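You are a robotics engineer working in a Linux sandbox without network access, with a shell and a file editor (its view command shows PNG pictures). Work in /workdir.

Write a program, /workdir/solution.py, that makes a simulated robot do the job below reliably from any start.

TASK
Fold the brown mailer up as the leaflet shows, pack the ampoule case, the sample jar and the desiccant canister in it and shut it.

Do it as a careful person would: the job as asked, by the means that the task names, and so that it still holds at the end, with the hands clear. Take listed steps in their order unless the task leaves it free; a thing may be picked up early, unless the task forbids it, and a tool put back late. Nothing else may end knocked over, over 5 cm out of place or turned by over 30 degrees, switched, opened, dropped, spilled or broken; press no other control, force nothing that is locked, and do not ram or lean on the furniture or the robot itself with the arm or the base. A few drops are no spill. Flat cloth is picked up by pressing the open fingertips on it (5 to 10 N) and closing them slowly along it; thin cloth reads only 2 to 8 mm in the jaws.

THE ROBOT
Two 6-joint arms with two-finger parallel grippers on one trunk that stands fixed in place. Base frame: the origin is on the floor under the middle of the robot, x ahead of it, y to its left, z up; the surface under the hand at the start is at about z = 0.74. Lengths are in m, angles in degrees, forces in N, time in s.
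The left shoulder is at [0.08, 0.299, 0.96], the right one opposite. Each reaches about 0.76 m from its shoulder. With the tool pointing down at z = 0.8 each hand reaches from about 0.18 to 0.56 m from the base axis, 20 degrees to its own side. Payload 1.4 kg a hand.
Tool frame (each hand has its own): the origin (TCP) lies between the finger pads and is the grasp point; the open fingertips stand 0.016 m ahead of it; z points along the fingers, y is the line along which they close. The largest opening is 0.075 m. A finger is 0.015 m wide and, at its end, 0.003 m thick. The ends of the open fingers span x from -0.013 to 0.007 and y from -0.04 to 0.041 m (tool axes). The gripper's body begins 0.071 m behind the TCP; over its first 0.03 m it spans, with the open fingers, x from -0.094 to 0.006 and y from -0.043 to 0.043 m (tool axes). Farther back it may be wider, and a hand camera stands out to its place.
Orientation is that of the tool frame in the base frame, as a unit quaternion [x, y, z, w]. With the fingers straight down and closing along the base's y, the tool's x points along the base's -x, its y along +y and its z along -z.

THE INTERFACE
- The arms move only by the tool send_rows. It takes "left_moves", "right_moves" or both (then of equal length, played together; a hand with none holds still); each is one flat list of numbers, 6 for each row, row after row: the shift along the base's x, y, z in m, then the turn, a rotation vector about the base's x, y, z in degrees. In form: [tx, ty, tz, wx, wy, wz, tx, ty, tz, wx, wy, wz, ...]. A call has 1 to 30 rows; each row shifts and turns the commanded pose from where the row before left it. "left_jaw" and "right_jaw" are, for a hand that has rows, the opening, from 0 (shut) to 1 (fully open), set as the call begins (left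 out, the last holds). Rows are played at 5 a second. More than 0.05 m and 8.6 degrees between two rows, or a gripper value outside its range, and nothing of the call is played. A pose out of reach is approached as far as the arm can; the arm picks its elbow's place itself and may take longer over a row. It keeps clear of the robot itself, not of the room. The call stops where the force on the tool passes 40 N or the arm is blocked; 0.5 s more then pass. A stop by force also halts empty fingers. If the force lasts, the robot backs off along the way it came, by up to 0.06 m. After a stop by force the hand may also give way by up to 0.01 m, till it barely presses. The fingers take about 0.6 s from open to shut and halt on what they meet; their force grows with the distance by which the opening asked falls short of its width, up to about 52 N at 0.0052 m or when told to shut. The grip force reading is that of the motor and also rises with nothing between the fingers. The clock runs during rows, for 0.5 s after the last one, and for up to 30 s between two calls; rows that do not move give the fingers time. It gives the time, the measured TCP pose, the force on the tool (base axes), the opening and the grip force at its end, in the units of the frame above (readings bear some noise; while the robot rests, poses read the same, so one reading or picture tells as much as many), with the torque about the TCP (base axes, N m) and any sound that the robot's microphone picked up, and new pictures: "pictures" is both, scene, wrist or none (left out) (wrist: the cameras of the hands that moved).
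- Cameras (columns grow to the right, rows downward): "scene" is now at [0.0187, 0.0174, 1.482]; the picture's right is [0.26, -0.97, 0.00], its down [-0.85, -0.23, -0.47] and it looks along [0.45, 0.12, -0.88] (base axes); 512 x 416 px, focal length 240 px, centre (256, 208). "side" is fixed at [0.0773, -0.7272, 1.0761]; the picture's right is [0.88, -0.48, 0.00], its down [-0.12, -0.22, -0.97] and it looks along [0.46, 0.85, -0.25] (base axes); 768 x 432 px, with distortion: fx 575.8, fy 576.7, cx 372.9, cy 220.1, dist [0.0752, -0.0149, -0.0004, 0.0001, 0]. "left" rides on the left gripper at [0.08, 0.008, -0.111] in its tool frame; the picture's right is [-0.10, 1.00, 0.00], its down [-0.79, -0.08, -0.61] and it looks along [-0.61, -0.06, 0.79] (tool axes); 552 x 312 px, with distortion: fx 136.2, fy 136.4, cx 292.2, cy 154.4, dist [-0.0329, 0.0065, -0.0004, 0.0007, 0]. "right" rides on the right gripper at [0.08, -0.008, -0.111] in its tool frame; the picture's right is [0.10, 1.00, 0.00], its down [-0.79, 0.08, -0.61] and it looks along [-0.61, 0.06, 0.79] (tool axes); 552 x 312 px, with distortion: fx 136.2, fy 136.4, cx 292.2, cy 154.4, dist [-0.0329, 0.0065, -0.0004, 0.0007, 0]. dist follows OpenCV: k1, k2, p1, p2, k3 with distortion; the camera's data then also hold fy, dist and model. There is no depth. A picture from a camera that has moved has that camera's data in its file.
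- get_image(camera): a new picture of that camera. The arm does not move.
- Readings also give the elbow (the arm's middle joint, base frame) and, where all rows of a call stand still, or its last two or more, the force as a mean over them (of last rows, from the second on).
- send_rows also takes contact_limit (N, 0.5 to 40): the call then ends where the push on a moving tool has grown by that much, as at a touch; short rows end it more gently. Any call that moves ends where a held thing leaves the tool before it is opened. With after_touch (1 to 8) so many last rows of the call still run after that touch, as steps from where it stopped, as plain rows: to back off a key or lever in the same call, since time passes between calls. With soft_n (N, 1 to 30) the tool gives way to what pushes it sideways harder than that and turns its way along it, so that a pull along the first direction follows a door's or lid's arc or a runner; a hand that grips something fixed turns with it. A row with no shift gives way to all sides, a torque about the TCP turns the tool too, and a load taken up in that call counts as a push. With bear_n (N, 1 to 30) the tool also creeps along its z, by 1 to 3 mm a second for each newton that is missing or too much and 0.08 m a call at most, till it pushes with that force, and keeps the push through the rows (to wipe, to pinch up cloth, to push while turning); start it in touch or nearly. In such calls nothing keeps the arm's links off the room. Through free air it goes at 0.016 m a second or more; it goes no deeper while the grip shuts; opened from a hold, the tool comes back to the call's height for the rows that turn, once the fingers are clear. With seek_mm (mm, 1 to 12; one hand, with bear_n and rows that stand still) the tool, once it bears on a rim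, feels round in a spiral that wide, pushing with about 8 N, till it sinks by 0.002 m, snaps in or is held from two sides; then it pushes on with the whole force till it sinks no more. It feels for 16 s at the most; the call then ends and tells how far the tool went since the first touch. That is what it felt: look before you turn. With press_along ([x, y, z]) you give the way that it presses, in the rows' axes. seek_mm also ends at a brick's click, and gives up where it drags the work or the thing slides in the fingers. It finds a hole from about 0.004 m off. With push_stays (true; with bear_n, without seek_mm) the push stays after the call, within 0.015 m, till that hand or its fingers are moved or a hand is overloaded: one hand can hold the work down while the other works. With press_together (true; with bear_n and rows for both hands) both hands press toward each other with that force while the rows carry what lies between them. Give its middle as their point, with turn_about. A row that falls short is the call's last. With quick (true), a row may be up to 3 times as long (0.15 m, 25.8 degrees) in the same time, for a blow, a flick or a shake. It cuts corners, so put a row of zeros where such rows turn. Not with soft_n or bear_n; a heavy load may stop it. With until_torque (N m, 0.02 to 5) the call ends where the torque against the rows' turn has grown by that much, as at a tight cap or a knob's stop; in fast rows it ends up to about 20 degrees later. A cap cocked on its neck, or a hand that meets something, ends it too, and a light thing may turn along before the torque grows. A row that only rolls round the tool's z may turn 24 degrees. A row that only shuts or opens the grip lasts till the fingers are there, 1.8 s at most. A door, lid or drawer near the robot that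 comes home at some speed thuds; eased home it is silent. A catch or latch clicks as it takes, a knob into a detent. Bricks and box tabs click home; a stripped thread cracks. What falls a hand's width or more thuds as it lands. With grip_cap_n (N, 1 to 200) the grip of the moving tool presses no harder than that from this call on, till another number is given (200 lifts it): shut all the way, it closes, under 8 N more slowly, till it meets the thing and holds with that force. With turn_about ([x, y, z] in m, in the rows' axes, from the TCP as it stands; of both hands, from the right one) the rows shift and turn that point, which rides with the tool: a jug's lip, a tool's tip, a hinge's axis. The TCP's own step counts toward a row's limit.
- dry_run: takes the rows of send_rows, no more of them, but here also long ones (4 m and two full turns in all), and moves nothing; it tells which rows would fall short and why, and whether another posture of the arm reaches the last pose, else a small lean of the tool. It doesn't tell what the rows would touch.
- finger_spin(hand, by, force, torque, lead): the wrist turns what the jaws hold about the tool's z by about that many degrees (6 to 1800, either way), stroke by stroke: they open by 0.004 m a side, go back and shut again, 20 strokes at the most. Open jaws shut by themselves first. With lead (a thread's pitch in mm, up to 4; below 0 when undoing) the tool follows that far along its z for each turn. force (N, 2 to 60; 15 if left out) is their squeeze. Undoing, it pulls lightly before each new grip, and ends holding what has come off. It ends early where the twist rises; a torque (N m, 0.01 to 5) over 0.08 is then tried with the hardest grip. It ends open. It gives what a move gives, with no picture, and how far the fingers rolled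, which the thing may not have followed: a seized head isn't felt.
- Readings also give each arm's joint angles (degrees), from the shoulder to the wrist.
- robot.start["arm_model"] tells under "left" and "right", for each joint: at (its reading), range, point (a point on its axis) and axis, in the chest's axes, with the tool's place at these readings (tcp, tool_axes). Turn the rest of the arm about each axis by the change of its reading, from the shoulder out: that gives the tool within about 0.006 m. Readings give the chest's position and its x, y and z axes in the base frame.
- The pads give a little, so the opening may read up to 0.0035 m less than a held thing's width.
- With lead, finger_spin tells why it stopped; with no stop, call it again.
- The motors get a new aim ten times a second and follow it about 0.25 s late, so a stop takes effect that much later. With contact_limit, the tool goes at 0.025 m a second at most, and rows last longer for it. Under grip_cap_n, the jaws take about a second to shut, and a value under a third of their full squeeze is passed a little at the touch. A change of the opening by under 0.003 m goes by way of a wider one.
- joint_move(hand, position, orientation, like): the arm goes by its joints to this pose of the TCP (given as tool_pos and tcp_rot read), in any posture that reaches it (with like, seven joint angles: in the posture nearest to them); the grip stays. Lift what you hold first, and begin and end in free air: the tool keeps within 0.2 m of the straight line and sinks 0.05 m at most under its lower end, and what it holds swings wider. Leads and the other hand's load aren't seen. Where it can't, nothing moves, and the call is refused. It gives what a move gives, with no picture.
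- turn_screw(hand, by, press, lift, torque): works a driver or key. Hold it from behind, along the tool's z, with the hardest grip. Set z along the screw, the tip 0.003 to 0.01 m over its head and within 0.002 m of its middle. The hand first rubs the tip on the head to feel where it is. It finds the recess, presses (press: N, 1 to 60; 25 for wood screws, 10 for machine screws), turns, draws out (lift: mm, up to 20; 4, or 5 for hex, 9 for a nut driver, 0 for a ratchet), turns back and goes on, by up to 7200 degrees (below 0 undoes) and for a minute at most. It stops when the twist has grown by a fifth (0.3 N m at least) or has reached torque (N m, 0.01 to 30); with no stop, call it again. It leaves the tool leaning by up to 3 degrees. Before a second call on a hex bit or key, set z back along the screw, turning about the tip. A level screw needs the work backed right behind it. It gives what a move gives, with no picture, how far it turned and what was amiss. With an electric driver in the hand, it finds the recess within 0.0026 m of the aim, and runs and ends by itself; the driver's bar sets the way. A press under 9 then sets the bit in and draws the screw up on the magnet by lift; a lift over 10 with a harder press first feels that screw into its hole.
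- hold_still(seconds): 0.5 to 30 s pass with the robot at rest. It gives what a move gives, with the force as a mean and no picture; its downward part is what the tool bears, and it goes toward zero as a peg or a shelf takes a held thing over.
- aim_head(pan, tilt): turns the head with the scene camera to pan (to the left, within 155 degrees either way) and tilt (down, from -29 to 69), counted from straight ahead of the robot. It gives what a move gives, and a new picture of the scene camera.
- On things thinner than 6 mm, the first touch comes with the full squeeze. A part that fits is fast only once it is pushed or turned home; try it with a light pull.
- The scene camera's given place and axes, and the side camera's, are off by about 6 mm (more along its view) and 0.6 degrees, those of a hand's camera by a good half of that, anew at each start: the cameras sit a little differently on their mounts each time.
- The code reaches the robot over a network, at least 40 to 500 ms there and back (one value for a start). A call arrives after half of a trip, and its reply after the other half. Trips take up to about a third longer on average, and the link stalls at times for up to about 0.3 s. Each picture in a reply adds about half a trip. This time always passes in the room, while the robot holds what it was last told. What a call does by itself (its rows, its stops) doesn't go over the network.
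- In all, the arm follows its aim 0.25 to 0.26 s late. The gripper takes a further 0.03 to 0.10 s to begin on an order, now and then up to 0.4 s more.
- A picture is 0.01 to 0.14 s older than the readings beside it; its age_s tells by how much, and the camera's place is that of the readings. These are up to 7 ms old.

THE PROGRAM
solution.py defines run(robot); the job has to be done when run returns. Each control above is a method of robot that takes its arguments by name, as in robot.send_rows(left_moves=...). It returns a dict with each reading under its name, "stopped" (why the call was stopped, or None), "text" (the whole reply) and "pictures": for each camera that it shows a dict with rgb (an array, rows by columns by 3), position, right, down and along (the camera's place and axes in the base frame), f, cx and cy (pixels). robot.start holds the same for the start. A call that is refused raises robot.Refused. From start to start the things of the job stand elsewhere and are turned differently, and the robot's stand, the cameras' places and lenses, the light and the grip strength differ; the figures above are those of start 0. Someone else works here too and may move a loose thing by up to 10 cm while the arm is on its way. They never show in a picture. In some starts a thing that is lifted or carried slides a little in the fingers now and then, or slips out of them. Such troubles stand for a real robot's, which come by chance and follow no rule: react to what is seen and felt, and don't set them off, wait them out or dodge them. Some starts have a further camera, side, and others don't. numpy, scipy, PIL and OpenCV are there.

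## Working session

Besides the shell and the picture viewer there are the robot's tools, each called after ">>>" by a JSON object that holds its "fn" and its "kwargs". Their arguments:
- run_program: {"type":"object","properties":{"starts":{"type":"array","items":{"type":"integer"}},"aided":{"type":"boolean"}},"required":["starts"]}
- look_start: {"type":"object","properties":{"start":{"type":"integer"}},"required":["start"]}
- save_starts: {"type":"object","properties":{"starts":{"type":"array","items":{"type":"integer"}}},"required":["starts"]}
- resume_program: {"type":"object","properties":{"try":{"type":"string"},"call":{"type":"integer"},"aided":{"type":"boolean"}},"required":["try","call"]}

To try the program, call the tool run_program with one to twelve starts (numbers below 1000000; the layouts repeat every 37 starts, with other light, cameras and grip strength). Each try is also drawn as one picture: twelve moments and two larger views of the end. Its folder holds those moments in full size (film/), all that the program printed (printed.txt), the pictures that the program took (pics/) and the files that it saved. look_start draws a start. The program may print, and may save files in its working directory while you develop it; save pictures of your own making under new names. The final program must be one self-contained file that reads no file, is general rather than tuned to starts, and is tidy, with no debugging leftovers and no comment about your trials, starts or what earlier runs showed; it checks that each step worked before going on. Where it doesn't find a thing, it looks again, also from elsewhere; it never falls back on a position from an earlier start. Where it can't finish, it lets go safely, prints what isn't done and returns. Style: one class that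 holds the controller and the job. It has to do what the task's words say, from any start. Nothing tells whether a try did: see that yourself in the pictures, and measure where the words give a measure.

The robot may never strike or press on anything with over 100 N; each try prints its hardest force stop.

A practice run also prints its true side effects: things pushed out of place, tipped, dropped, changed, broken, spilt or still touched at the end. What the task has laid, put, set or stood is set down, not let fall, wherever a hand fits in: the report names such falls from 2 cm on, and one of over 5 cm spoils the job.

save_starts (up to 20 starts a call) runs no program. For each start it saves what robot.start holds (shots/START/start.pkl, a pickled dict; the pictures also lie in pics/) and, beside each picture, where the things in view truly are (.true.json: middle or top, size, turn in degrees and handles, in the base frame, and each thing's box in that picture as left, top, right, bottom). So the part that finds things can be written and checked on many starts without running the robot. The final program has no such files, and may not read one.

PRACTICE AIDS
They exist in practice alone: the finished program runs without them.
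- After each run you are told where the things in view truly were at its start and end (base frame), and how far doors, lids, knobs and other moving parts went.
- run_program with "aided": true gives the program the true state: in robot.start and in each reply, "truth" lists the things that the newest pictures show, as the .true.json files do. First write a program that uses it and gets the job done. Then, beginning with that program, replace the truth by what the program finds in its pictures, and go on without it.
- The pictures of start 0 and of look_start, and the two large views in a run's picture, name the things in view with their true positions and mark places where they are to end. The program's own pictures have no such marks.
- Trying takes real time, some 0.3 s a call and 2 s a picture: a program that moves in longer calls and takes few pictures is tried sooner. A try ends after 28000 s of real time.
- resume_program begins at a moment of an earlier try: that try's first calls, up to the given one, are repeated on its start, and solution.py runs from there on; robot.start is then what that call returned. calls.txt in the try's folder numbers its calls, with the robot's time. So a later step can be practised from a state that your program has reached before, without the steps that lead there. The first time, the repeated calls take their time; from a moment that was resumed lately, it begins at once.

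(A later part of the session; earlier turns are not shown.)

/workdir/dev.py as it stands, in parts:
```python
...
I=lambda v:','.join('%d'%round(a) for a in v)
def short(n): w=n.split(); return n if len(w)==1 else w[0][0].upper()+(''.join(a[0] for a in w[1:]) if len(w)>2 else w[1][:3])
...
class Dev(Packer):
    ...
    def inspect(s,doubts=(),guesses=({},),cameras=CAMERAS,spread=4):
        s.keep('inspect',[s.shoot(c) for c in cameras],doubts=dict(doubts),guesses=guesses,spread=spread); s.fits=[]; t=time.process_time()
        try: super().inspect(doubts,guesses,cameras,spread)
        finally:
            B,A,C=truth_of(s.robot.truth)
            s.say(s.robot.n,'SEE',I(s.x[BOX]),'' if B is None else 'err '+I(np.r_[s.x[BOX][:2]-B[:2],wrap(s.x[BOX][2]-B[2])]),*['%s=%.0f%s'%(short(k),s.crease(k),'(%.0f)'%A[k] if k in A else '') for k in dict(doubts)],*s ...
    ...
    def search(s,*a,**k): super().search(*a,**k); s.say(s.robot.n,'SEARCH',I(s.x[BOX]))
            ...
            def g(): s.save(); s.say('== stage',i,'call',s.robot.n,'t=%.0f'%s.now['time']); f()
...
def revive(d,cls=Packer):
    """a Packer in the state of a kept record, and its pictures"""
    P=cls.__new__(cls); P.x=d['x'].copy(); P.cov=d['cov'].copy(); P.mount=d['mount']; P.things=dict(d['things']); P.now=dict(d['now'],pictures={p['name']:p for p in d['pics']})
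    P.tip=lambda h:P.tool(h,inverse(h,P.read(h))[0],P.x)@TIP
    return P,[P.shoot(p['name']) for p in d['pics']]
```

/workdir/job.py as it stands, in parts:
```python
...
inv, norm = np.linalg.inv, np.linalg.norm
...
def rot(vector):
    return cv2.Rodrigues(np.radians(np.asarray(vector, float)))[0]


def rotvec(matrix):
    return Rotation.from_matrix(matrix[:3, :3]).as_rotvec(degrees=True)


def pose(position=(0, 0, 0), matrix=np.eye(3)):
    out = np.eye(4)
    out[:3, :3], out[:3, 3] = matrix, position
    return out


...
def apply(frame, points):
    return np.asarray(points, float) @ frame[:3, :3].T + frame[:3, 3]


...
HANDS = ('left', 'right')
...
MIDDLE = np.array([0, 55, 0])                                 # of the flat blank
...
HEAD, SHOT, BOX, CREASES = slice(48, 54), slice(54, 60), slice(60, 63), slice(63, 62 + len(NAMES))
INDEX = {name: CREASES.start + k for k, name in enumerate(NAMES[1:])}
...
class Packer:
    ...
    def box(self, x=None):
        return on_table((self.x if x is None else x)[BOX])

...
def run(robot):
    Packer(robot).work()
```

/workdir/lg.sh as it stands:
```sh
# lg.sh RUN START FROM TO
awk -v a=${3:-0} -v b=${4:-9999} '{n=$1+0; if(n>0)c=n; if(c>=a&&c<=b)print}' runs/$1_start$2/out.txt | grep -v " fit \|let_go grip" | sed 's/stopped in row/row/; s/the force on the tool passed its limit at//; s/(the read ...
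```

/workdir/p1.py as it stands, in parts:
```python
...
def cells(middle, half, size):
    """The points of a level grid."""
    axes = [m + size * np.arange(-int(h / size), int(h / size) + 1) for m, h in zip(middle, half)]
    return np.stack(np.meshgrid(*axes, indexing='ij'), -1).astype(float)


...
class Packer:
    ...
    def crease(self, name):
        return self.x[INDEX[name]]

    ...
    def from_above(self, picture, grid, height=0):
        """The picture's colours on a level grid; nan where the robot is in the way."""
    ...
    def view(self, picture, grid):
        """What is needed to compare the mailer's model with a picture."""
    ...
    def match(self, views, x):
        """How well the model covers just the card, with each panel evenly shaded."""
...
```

>>> {"fn": "run_program", "kwargs": {"starts": [23], "aided": true}}

```text
start 23: the program ran to its end; ended at 13 s after 8 calls; force stops 0; side effects: none; picture: runs/065_start23/film.png
truly, at the start (base frame, m): brown mailer middle [0.423, 0.011, 0.741], turned -143.0 degrees; ampoule case middle [0.402, -0.285, 0.749], turned 38.0 degrees; brown mailer inside top [0.425, 0.008, 0.743], turned -143.0 degrees; sample jar middle [0.676, 0.238, 0.752], turned 163.0 degrees; desiccant canister middle [0.708, 0.101, 0.748], turned -58.0 degrees; brown mailer right inner wall middle [0.273, -0.1, 0.741], turned to 0.0 degrees (shut 90.0, open 0.0); brown mailer right wall top middle [0.298, -0.081, 0.741], turned to 0.0 degrees (shut 90.0, open 0.0); brown mailer right outer wall middle [0.324, -0.062, 0.741], turned to -0.0 degrees (shut 90.0, open 0.0); brown mailer right back ear middle [0.38, -0.122, 0.741], turned to 0.0 degrees (shut 90.0, open 0.0); brown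 mailer right front ear middle [0.283, 0.009, 0.741], turned to -0.0 degrees (shut 90.0, open 0.0); brown mailer right lid wing middle [0.438, -0.183, 0.741], turned to 0.0 degrees (shut 90.0, open 0.0); brown mailer front wall middle [0.373, 0.078, 0.741], turned to -0.0 degrees (shut 90.0, open 0.0); brown mailer back wall middle [0.472, -0.056, 0.741], turned to -0.0 degrees (shut 90.0, open 0.0); brown mailer left front ear middle [0.465, 0.144, 0.741], turned to -0.0 degrees (shut 90.0, open 0.0); brown mailer lid middle [0.521, -0.121, 0.741], turned to -0.0 degrees (shut 90.0, open 0.0); brown mailer tuck flap middle [0.567, -0.183, 0.741], turned to -0.0 degrees (shut 90.0, open 0.0)
truly, at the end (base frame, m): brown mailer middle [0.423, 0.011, 0.741], turned -143.0 degrees; ampoule case middle [0.402, -0.285, 0.749], turned 38.0 degrees; brown mailer inside top [0.425, 0.008, 0.743], turned -143.0 degrees; sample jar middle [0.676, 0.238, 0.752], turned 163.0 degrees; desiccant canister middle [0.708, 0.101, 0.748], turned -58.0 degrees; brown mailer right lid wing middle [0.438, -0.183, 0.741], turned to 0.0 degrees (shut 90.0, open 0.0); brown mailer right back ear middle [0.38, -0.122, 0.741], turned to 0.0 degrees (shut 90.0, open 0.0); brown mailer tuck flap middle [0.567, -0.183, 0.741], turned to -0.0 degrees (shut 90.0, open 0.0); brown mailer lid middle [0.521, -0.121, 0.741], turned to -0.0 degrees (shut 90.0, open 0.0); brown mailer right inner wall middle [0.273, -0.1, 0.741], turned to 0.0 degrees (shut 90.0, open 0.0); brown mailer right wall top middle [0.298, -0.081, 0.741], turned to 0.0 degrees (shut 90.0, open 0.0); brown mailer right outer wall middle [0.324, -0.062, 0.741], turned to -0.0 degrees (shut 90.0, open 0.0); brown mailer back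 wall middle [0.472, -0.056, 0.741], turned to -0.0 degrees (shut 90.0, open 0.0); leaflet middle [0.713, -0.376, 0.873], turned -140.0 degrees; brown mailer left lid wing middle [0.604, -0.06, 0.741], turned to 0.0 degrees (shut 90.0, open 0.0); brown mailer right front ear middle [0.283, 0.009, 0.741], turned to -0.0 degrees (shut 90.0, open 0.0)
truly, parts that move: brown mailer right inner wall turns from 90 (shut) to 0 (open) degrees: 0 at the start, 0 to 0 on the way, 0 at the end; brown mailer right wall top turns from 90 (shut) to 0 (open) degrees: 0 at the start, 0 to 0 on the way, 0 at the end; brown mailer right outer wall turns from 90 (shut) to 0 (open) degrees: -0 at the start, -0 to -0 on the way, -0 at the end; brown mailer right back ear turns from 90 (shut) to 0 (open) degrees: 0 at the start, 0 to 0 on the way, 0 at the end; brown mailer right front ear turns from 90 (shut) to 0 (open) degrees: -0 at the start, -0 to -0 on the way, -0 at the end; brown mailer right lid wing turns from 90 (shut) to 0 (open) degrees: 0 at the start, 0 to 0 on the way, 0 at the end; brown mailer front wall turns from 90 (shut) to 0 (open) degrees: -0 at the start, -0 to -0 on the way, -0 at the end; brown mailer back wall turns from 90 (shut) to 0 (open) degrees: -0 at the start, -0 to -0 on the way, -0 at the end
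```

```bash
cd /workdir && cut -c1-150 runs/065_start23/out.txt; python3 - <<'E'
import cv2,numpy as np
a,b=[cv2.imread('runs/065_start23/x_%s.png'%c) for c in('side','scene')]
cv2.imwrite('v/a.png',np.hstack([a,cv2.resize(b[60:330,250:],None,fx=1.6,fy=1.6)]))
E
```

```text
1 work/park L 329,294,322 e-1,2,2 F0,-1,0 g75 R 329,-296,321 e-1,-4,1 F-1,1,0 g75 M=423,11,-143/0 cas=402,-285,9,38/0 jar=676,238,12,163/0 can=708,101
3 work R 34,284,50 e4,-1,0 F0,0,0 
[] 392,-317,797
4 work R 28,286,18 e-2,1,3 F1,-1,-1 
['the right forearm leant on something, up to 9 N'] 398,-319,765
5 work R 30,299,39 e0,-1,-1 F0,1,0 
[] 394,-332,786
END call 8 t=12 cpu=0 
```

View /workdir/v/a.png

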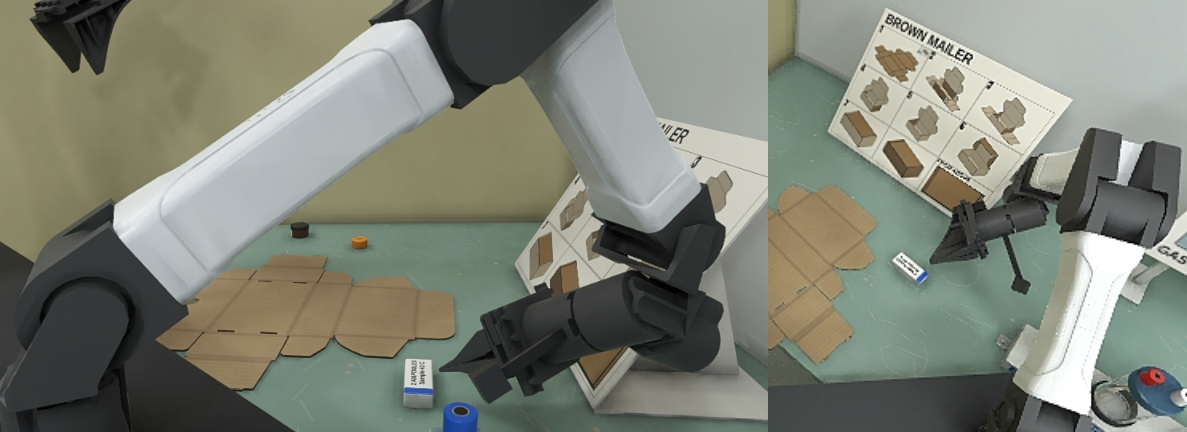

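```bash
cd /workdir && cat > t17.py <<'E'
import glob
from dev import *
out=[]
for f in sorted(glob.glob('runs/%s*/log.pkl'%sys.argv[1])):
  L=pickle.load(open(f,'rb')); cmd={}; P=lambda r,h:pose(1000*np.array(r[h+'_tool_pos']),Rotation.from_quat(r[h+'_tcp_rot']).as_matrix())
  for n,name,k,r in L:
    if 'left_tool_pos' not in r: continue
    for h in HANDS:
        if h not in cmd or name=='joint_move': cmd[h]=P(r,h); continue
        rows=np.array(k.get(h+'_moves',[])).reshape(-1,6); m=re.search(r'row (\d+)',r['stopped'] or '')
        for w in rows[:int(m[1]) if m else None]: cmd[h]=pose(cmd[h][:3,3]+1000*w[:3],rot(w[3:])@cmd[h][:3,:3])
        if len(rows): out.append((norm((cmd[h]-P(r,h))[:3,3]),norm(rotvec(cmd[h]@inv(P(r,h)))),f[5:16],n,h,I(r[h+'_force']),(r['stopped'] or '')[14:70]))
        if r['stopped']: cmd[h]=P(r,h)
for o in sorted(out,reverse=True)[:22]: print('%.0f %.0f'%o[:2],*o[2:])
E
python3 t17.py 064
```

```text
163 24 064_start16 99 right -1,-1,2  10 (right hand): the arm was blocked (hand on something
162 24 064_start16 75 right -2,-2,2  10 (right hand): the arm was blocked (hand on something
162 24 064_start16 87 right -2,-2,2  10 (right hand): the arm was blocked (hand on something
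162 24 064_start16 111 right -1,-1,1  10 (right hand): the arm was blocked (hand on something
160 24 064_start16 123 right -2,-1,2  9 (right hand): the arm was blocked (hand on something 
128 21 064_start32 275 right 0,6,27 
128 20 064_start32 221 right 0,5,27 
128 21 064_start32 247 right 0,6,28 
122 20 064_start32 54 right 1,3,18 
121 19 064_start32 43 right 2,-2,21 
120 19 064_start32 216 right 0,6,25 
119 18 064_start3/ 263 right -1,5,26 
118 20 064_start3/ 69 right 0,-2,22 
118 20 064_start12 126 left -1,2,23 
118 20 064_start3/ 80 right 0,-2,21 
117 19 064_start32 242 right 2,6,24 
117 19 064_start32 270 right -3,5,25 
117 19 064_start32 133 right -1,-3,23 
116 19 064_start32 148 right -1,-2,23 
116 19 064_start32 130 right -2,-3,24 
116 19 064_start0/ 72 right -3,-1,19 
115 19 064_start32 49 right 2,0,20 
```

```bash
cd /workdir && grep -B8 -A8 "not in the fingers" runs/064_start3/out.txt | grep -v " fit " | cut -c1-150; a=$(grep -m1 "stage 6" runs/064_start3/out.txt | sed 's/.*call \([0-9]*\).*/\1/'); W=150 sh lg.sh 064 3 $((a-12)) 400
```

```text
7 find canister s0.73 l0.85 r-0.12 361,156,71 err -10,2
7 SEE 532,11,114 err -9,0,0 s:269/273/286 l:118/121/121 r:132/137/139 0.8s 
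PLACES [372  80 180] [422  55 -90]
== stage 1 call 7 t=27
-- setting the ampoule case aside call 7 t=27 cpu=8
9 find case r0.95 346,-260,33 err -12,-1,-1
10 take R -172,284,18 e0,1,12 F-1,-4,-13 g58 cas=344,-312,9,41/0
11 take grip 0.1 cas=347,-302,9,43/0
!! Setback with setting the ampoule case aside: the ampoule case is not in the fingers
12 let_go L 342,72,324 e1,0,2 F0,0,-1 g20 R -185,273,20 e-2,0,2 F0,-1,-2 cas=348,-302,9,42/0
13 let_go grip 19.6 
14 let_go grip 0.1 
18 find case s0.83 l0.64 r0.94 337,-303,42 err -11,-1,0
-- setting the ampoule case aside call 18 t=53 cpu=10
20 find case r0.93 336,-305,42 err -12,-3,0
21 take R -211,314,4 e0,3,0 F0,0,1 g58 
22 take grip 29.2 cas=348,-303,9,42/0
287 lock_side L -88,-1,9 e0,-1,-4 F0,0,1 g14 
288 lock_side grip 8.9 Linn=110
289 lock_side L -89,-2,7 e1,-2,3 F-5,1,-21 g9 Linn=108 Lrim=73
290 lock_side L -88,-1,8 e2,-1,1 F0,1,-2 g9 Linn=106 Lrim=74
291 lock_side grip 13.5 Linn=104 Lrim=75
292 lock_side L -87,1,9 e1,1,-4 F0,0,1 g14 Lrim=76
293 lock_side grip 9.1 Linn=102 Lrim=78
294    heard: click, click
294 lock_side L -89,-1,6 e0,-1,2 F-5,1,-23 g9 Linn=100 Lrim=80
295 lock_side L -88,0,10 e1,0,3 F0,1,-3 g9 
296 lock_side grip 29.7 Linn=99 M=447,54,-89/0
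298 leave_floor R 43,-6,92 e1,-2,-3 F0,1,0 
299 SEE 438,55,-89 err -9,1,0 Lout=87(90) s:301/328/354 l:151/163/318 r:253/282/367 2.0s 
== stage 6 call 299 t=710
-- packing the ampoule case call 299 t=710 cpu=60
301 find case r0.95 338,-370,-15 err -12,1,-1
302 take R 422,-114,6 e0,-2,0 F0,1,-1 g58 
303 take grip 29.5 cas=350,-372,9,-15/0
304 stow/fly R 175,-5,40 e0,-3,0 F0,1,0 g30 cas=453,-123,46,1/0
305 set_down/fly R 40,-3,34 e0,-1,0 F0,0,0 g30 cas=450,11,39,1/0
306 set_down R 40,-5,7 e0,-3,-1 F0,0,-3 g30 cas=449,10,12,1/0
307 set_down R 39,0,10 e-1,2,2 F0,0,-1 g30 cas=453,12,15,1/1
308 set_down grip 46.4 cas=453,13,12,1/0
309 set_down R 40,6,123 e0,-2,2 F0,0,0 g46 
310 find case s0.39 l0.93 r0.95 447,15,0 err -6,2,-1
-- packing the desiccant canister call 310 t=738 cpu=61
312 find canister l1.14 333,339,6 err -12,1
313 take L -287,-101,3 e-1,-1,-3 F0,0,2 g58 
314 take grip 29.0 can=345,340,9,134/0
315 stow/fly L -175,-22,40 e0,0,-1 F0,0,1 g29 can=425,229,47,128/0
316 set_down/fly L -10,-23,32 e0,-1,-1 F0,0,0 g29 can=427,64,39,128/0
317 set_down L -11,-25,5 e-1,-3,-3 F0,0,-2 g29 can=426,65,12,128/1
318 set_down L -10,-22,8 e0,0,-1 F0,0,0 g29 can=428,63,13,128/0
319 set_down grip 45.8 can=428,63,11,128/0
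320 set_down L -12,-11,117 e-2,1,-4 F0,0,1 g46 
321 find canister s0.53 l1.17 r0.93 423,66,2 err -5,3
-- packing the sample jar call 321 t=763 cpu=62
323 find jar l0.96 465,344,-39 err -11,2
324 take L -288,34,5 e1,2,-1 F0,0,0 g65 
325 take grip 35.9 jar=476,343,12,-127/0
326 stow/fly L -174,13,37 e1,-1,-3 F0,0,1 g36 jar=459,228,47,-132/0
327 set_down/fly L -36,13,32 e1,-1,-1 F0,0,0 g36 jar=462,89,41,-132/0
328 set_down L -34,13,6 e3,-1,-2 F0,0,-3 g36 lid=-51 jar=461,90,16,-132/0
329 set_down L -34,13,8 e3,-1,0 F0,1,-1 g36 jar=462,89,16,-132/0
330 set_down grip 52.9 lid=-50 jar=463,89,15,-132/0
331 set_down L -38,25,119 e-1,1,-2 F0,0,1 g53 
332 find jar s0.18 l0.34 r0.13 NOT
333 find jar s0.44 NOT
334 find jar s0.31 l0.31 r0.06 NOT
335 find jar s0.36 l0.37 r0.18 NOT
336 find jar s0.45 l0.25 r0.16 NOT
337 find jar s0.38 l0.41 r0.22 NOT
!! Setback with packing the sample jar: the sample jar is nowhere to be seen
338 let_go L -99,-103,193 e-1,1,-3 F0,0,2 g53 R 201,-114,200 e0,-2,0 F0,1,-1 g46 
343 find jar s0.26 l0.40 r0.39 NOT
344 find jar s0.44 NOT
345 find jar s0.33 l0.37 r0.07 NOT
346 find jar s0.36 l0.39 r0.17 NOT
347 find jar s0.46 l0.24 r0.14 NOT
348 find jar s0.51 l0.43 r0.23 NOT
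!! Gave up: the sample jar is nowhere to be seen. Not done: packing the things, folding the wings, shutting the lid.
349 let_go L -96,-106,193 e1,0,-4 F0,0,3 g53 R 197,-115,202 e-2,-1,2 F0,1,-2 g46 
END call 352 t=834 cpu=67 
```

```bash
cd /workdir && cat > t18.py <<'E'
from dev import *
D=pickle.load(open(sys.argv[1]+'/data.pkl','rb')); d=[d for d in D if d['kind']=='find' and d['n']==int(sys.argv[2])][0]
P,pics=revive(d); g=cells(P.x[BOX][:2],(90,120),0.75); ims=[]
for p in pics:
    t=P.from_above(p,g,21); im=np.nan_to_num(t,nan=-9); im=np.exp(im[...,2:]+np.dstack([-im[...,1],0*im[...,0],im[...,0]]))*170; ims.append(im.clip(0,255).astype(np.uint8)[::-1,::-1])
    for nm,uv in(('jar',(-34,14)),('floor',(10,25)),('floor2',(-60,-20)),('ring',(-34,42))):
        c=np.round((apply(P.box(),(*uv,0))[:2]-g[0,0])/.75).astype(int); print(p['name'],nm,np.round(np.nanmedian(t[c[0]-8:c[0]+8,c[1]-8:c[1]+8].reshape(-1,3),0),2).tolist(),end=' ')
    print()
raw=np.hstack([cv2.resize(p['rgb'][...,::-1],(482,272)) for p in pics[1:]])[:,:963]
cv2.imwrite('v/a.png',np.vstack([np.hstack(ims),raw]))
E
python3 t18.py runs/064_start3 332 2>&1 | grep -v Warn
```

```text
scene jar [0.1599999964237213, -0.05000000074505806, -1.2000000476837158] scene floor [0.33000001311302185, 0.20000000298023224, -0.6000000238418579] scene floor2 [0.33000001311302185, 0.1899999976158142, -0.5] scene ring [0.3100000023841858, 0.14000000059604645, -1.0700000524520874] 
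left jar [0.14000000059604645, -0.07000000029802322, -0.9599999785423279] left floor [0.33000001311302185, 0.1899999976158142, -0.5699999928474426] left floor2 [0.33000001311302185, 0.20000000298023224, -0.5] left ring [0.28999999165534973, 0.11999999731779099, -1.0299999713897705] 
right jar [0.17000000178813934, -0.009999999776482582, -1.2699999809265137] right floor [0.3400000035762787, 0.20000000298023224, -0.5099999904632568] right floor2 [0.3400000035762787, 0.20999999344348907, -0.7799999713897705] right ring [0.28999999165534973, 0.15000000596046448, -1.1799999475479126] 
```

View /workdir/v/a.png

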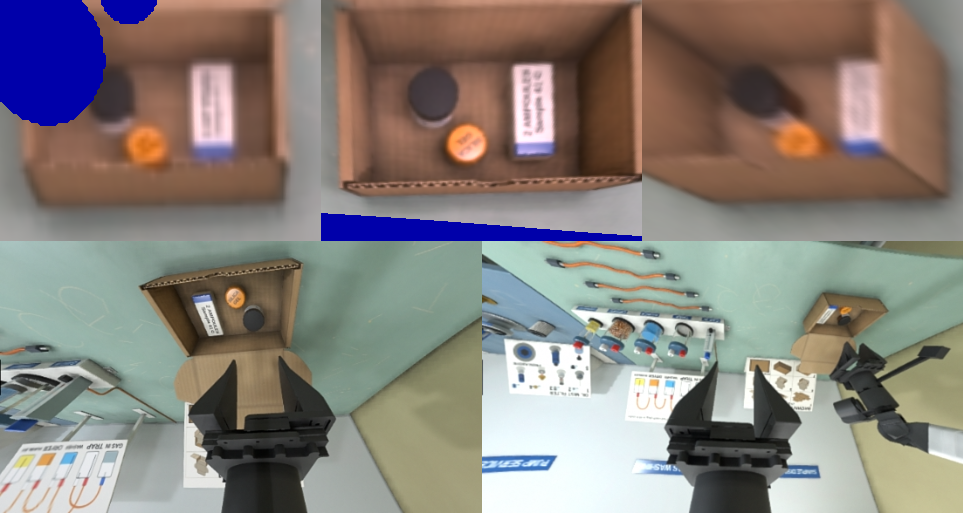

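```bash
cd /workdir && cat > t19.py <<'E'
# re-run inspect offline on kept records; list errors of creases
import glob
from dev import *
from multiprocessing import Pool
def one(f):
    out=[]
    for d in pickle.load(open(f,'rb')):
        if d['kind']!='inspect' or not d['doubts'] or d['B'] is None: continue
        P,pics=revive(d); x0=P.x.copy()
        try: P.inspect(d['doubts'],d['guesses'],[p['name'] for p in pics],d['spread'])
        except RuntimeError as e: out.append((f[5:16],d['n'],'FAIL',0,0,0)); continue
        for k in INDEX:
            if k in d['fresh']: out.append((f[5:16],d['n'],short(k)+'?'*(k in d['doubts']),x0[INDEX[k]],P.crease(k),d['true'][k]))
    return out
if __name__=='__main__':
    with Pool(2) as p: R=sum(p.map(one,sum([sorted(glob.glob('runs/%s*/data.pkl'%a)) for a in sys.argv[1:]],[])),[])
    by={}
    for r in R: by.setdefault(r[2],[]).append(abs(r[4]-r[5]))
    print(' '.join('%s:%d/%.1f/%.0f'%(k,len(v),np.median(v),max(v)) for k,v in sorted(by.items()) if max(v)>3 or k=='FAIL'))
    last=None
    for r in R:
        if abs(r[4]-r[5])>8:
            if r[:2]!=last: print('\n',*r[:2],end=' '); last=r[:2]
            print('%s %.0f>%.0f(%.0f)'%r[2:],end='; ')
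E
time python3 t19.py 064
```

```text
Lbe:21/0.6/40 Lbe?:10/1.0/4 Lfe:28/2.9/12 Lfe?:28/1.5/12 Rbe:18/7.9/30 Rbe?:12/2.5/30 Rfe:29/11.2/36 Rfe?:30/1.8/38 Rinn:27/0.1/58 Rinn?:11/41.6/92 Rout:37/0.3/5 Rrim:41/0.9/17 Rrim?:11/19.4/47 back?:39/0.3/10 front:15/1.3/5 front?:48/1.4/15 lid?:26/0.7/4 tuck?:8/1.4/5

 064_start0/ 91 back? -0>-1(10); 
 064_start0/ 145 Lbe -4>-4(-44); Rfe? 102>113(93); Rbe? 96>125(95); 
 064_start0/ 171 Rfe 113>113(93); Rbe 125>125(95); 
 064_start0/ 193 Rfe? 90>125(90); Rbe? 90>100(85); 
 064_start0/ 215 Rfe 125>125(90); 
 064_start0/ 252 Rfe 125>125(90); Rrim 84>68(81); Rinn 96>41(98); 
 064_start0/ 280 Rfe 125>125(90); Rbe 100>100(90); Rrim? 68>42(83); 
 064_start0/ 308 Rfe 125>125(90); Rbe 100>99(90); Rinn? 100>61(95); 
 064_start12 131 Lbe -12>-12(-43); 
 064_start12 172 Lfe? 100>113(101); 
 064_start12 194 front? 90>105(90); Lfe 113>113(101); Rfe? 90>75(86); 
 064_start12 216 Rfe 75>75(86); 
 064_start12 247 Rfe 75>75(87); Rrim? 0>89(42); Rinn? 0>9(66); 
 064_start12 275 Rfe 75>75(87); Rrim? 89>89(42); Rinn? 9>9(67); 
 064_start12 303 Rfe 75>77(90); Rrim? 89>53(73); Rinn? 9>25(106); 
 064_start23 148 Lbe -22>-26(-43); 
 064_start23 195 front? 90>105(90); Rfe? 90>75(86); Rbe? 90>76(87); 
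 064_start23 217 Rfe 76>76(85); 
 064_start23 248 Rfe 76>76(90); Rbe 78>78(90); Rinn? -0>16(107); 
 064_start23 276 Rfe 76>76(90); Rbe 78>78(90); Rinn? 16>16(108); 
 064_start23 304 Rfe 76>77(86); Rrim? 55>66(44); Rinn? 31>36(66); 
 064_start3/ 153 Lbe -16>-18(-42); Rfe? 104>100(90); 
 064_start3/ 179 Rfe 100>100(90); 
 064_start3/ 201 Rfe? 90>113(90); 
 064_start3/ 223 Rfe 113>113(90); 
 064_start3/ 242 Rfe 113>113(90); Rrim 84>67(84); Rinn 96>41(95); 
 064_start3/ 270 Rfe 113>113(90); Rrim? 67>50(87); 
 064_start3/ 299 Rfe 113>113(90); 
 064_start32 111 Rfe? 99>113(88); 
 064_start32 127 Rfe? 113>111(88); 
 064_start32 153 Rfe 111>111(88); 
 064_start32 175 Rfe? 90>125(88); Rbe? 90>100(86); 
 064_start32 197 Rbe 100>100(86); 
 064_start32 226 Rbe 100>99(90); Rrim 84>67(80); Rinn 96>41(99); 
 064_start32 254 Rbe 99>99(90); Rinn? 41>56(97); 
 064_start32 282 Rbe 99>99(90); Rinn? 56>55(96); 
real	2m54.766s
user	5m23.101s
sys	0m1.248s
```

```bash
cd /workdir && cat > t20.py <<'E'
from dev import *
def prof(run,n,names):
    d=[d for d in pickle.load(open('runs/%s/data.pkl'%run,'rb')) if d['kind']=='inspect' and d['n']==n][0]
    P,pics=revive(d)
    for k,v in d['true'].items(): P.x[INDEX[k]]=v
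    P.inspect(cameras=[p['name'] for p in pics]); g=cells(apply(P.box(), MIDDLE)[:2], (300, 300), 2.5); V=[P.view(p,g) for p in pics]
    for k in names:
        t=d['true'][k]; row=[]
        for dv in(-30,-20,-12,-6,0,6,12,20,30):
            x=P.x.copy(); x[INDEX[k]]=t+dv; row.append([P.match([v],x) for v in V])
        row=np.array(row); row-=row[4]; print(run[4:],n,k,round(t),'|',I(row.sum(1)),'| s',I(row[:,0]))
prof('064_start23',195,['front','back','right front ear','right back ear','right outer'])
prof('064_start23',217,['front','left front ear'])
prof('064_start23',173,['front','back'])
prof('064_start0',193,['front','right front ear'])
prof('064_start12',247,['right outer','right rim','right inner'])
E
python3 t20.py
```

```text
start23 195 front 90 | -3205,-2214,-1324,-621,0,97,267,212,-17 | s -71,2,-2,-2,0,-9,-7,-4,-1
start23 195 back 90 | -5064,-3386,-2239,-1126,0,-969,-2834,-4918,-7645 | s -1102,-580,-502,-241,0,-75,-716,-1819,-3884
start23 195 right front ear 86 | -85,-14,6,10,0,-2,-4,-17,-24 | s 1,-4,-10,0,0,-5,-7,-11,-13
start23 195 right back ear 87 | -196,-55,9,10,0,-41,-115,-170,-206 | s -67,-15,-2,1,0,-29,-61,-62,-37
start23 195 right outer 26 | -3089,-2067,-1106,-336,0,-471,-1235,-2251,-3266 | s -521,-312,-196,-79,0,-32,-184,-423,-772
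start23 217 front 78 | -3462,-2277,-1395,-671,0,-390,-1593,-1443,-1626 | s -586,-199,-49,-21,0,-27,-44,-65,-83
start23 217 left front ear 90 | -351,-266,-185,-78,0,16,-39,2,26 | s -27,-27,-28,-15,0,-9,-30,-32,-35
start23 173 front 83 | -3508,-2348,-1481,-773,0,-476,-1667,-1583,-1907 | s -411,-68,-23,-6,0,-14,-25,-41,-62
start23 173 back 71 | -6000,-3836,-1770,-556,0,-1063,-2553,-4956,-8078 | s -2047,-1023,-356,32,0,-241,-449,-530,-1064
start0 193 front 90 | -3498,-2374,-1416,-608,0,10,8,-246,-490 | s -174,-27,-2,6,0,-25,-43,-56,-50
start0 193 right front ear 90 | -248,-224,-160,-86,0,77,131,214,254 | s 7,8,4,-1,0,0,1,2,3
start12 247 right outer 52 | -2021,-1423,-725,-287,0,-300,-555,-818,-1032 | s -726,-564,-291,-111,0,-91,-241,-451,-719
start12 247 right rim 42 | -898,-721,-352,-58,0,-192,-303,-412,-453 | s -362,-187,-78,-7,0,-63,-134,-202,-215
start12 247 right inner 66 | -768,-620,-266,-7,0,-184,-301,-408,-479 | s -254,-97,-20,20,0,-58,-125,-188,-220
```

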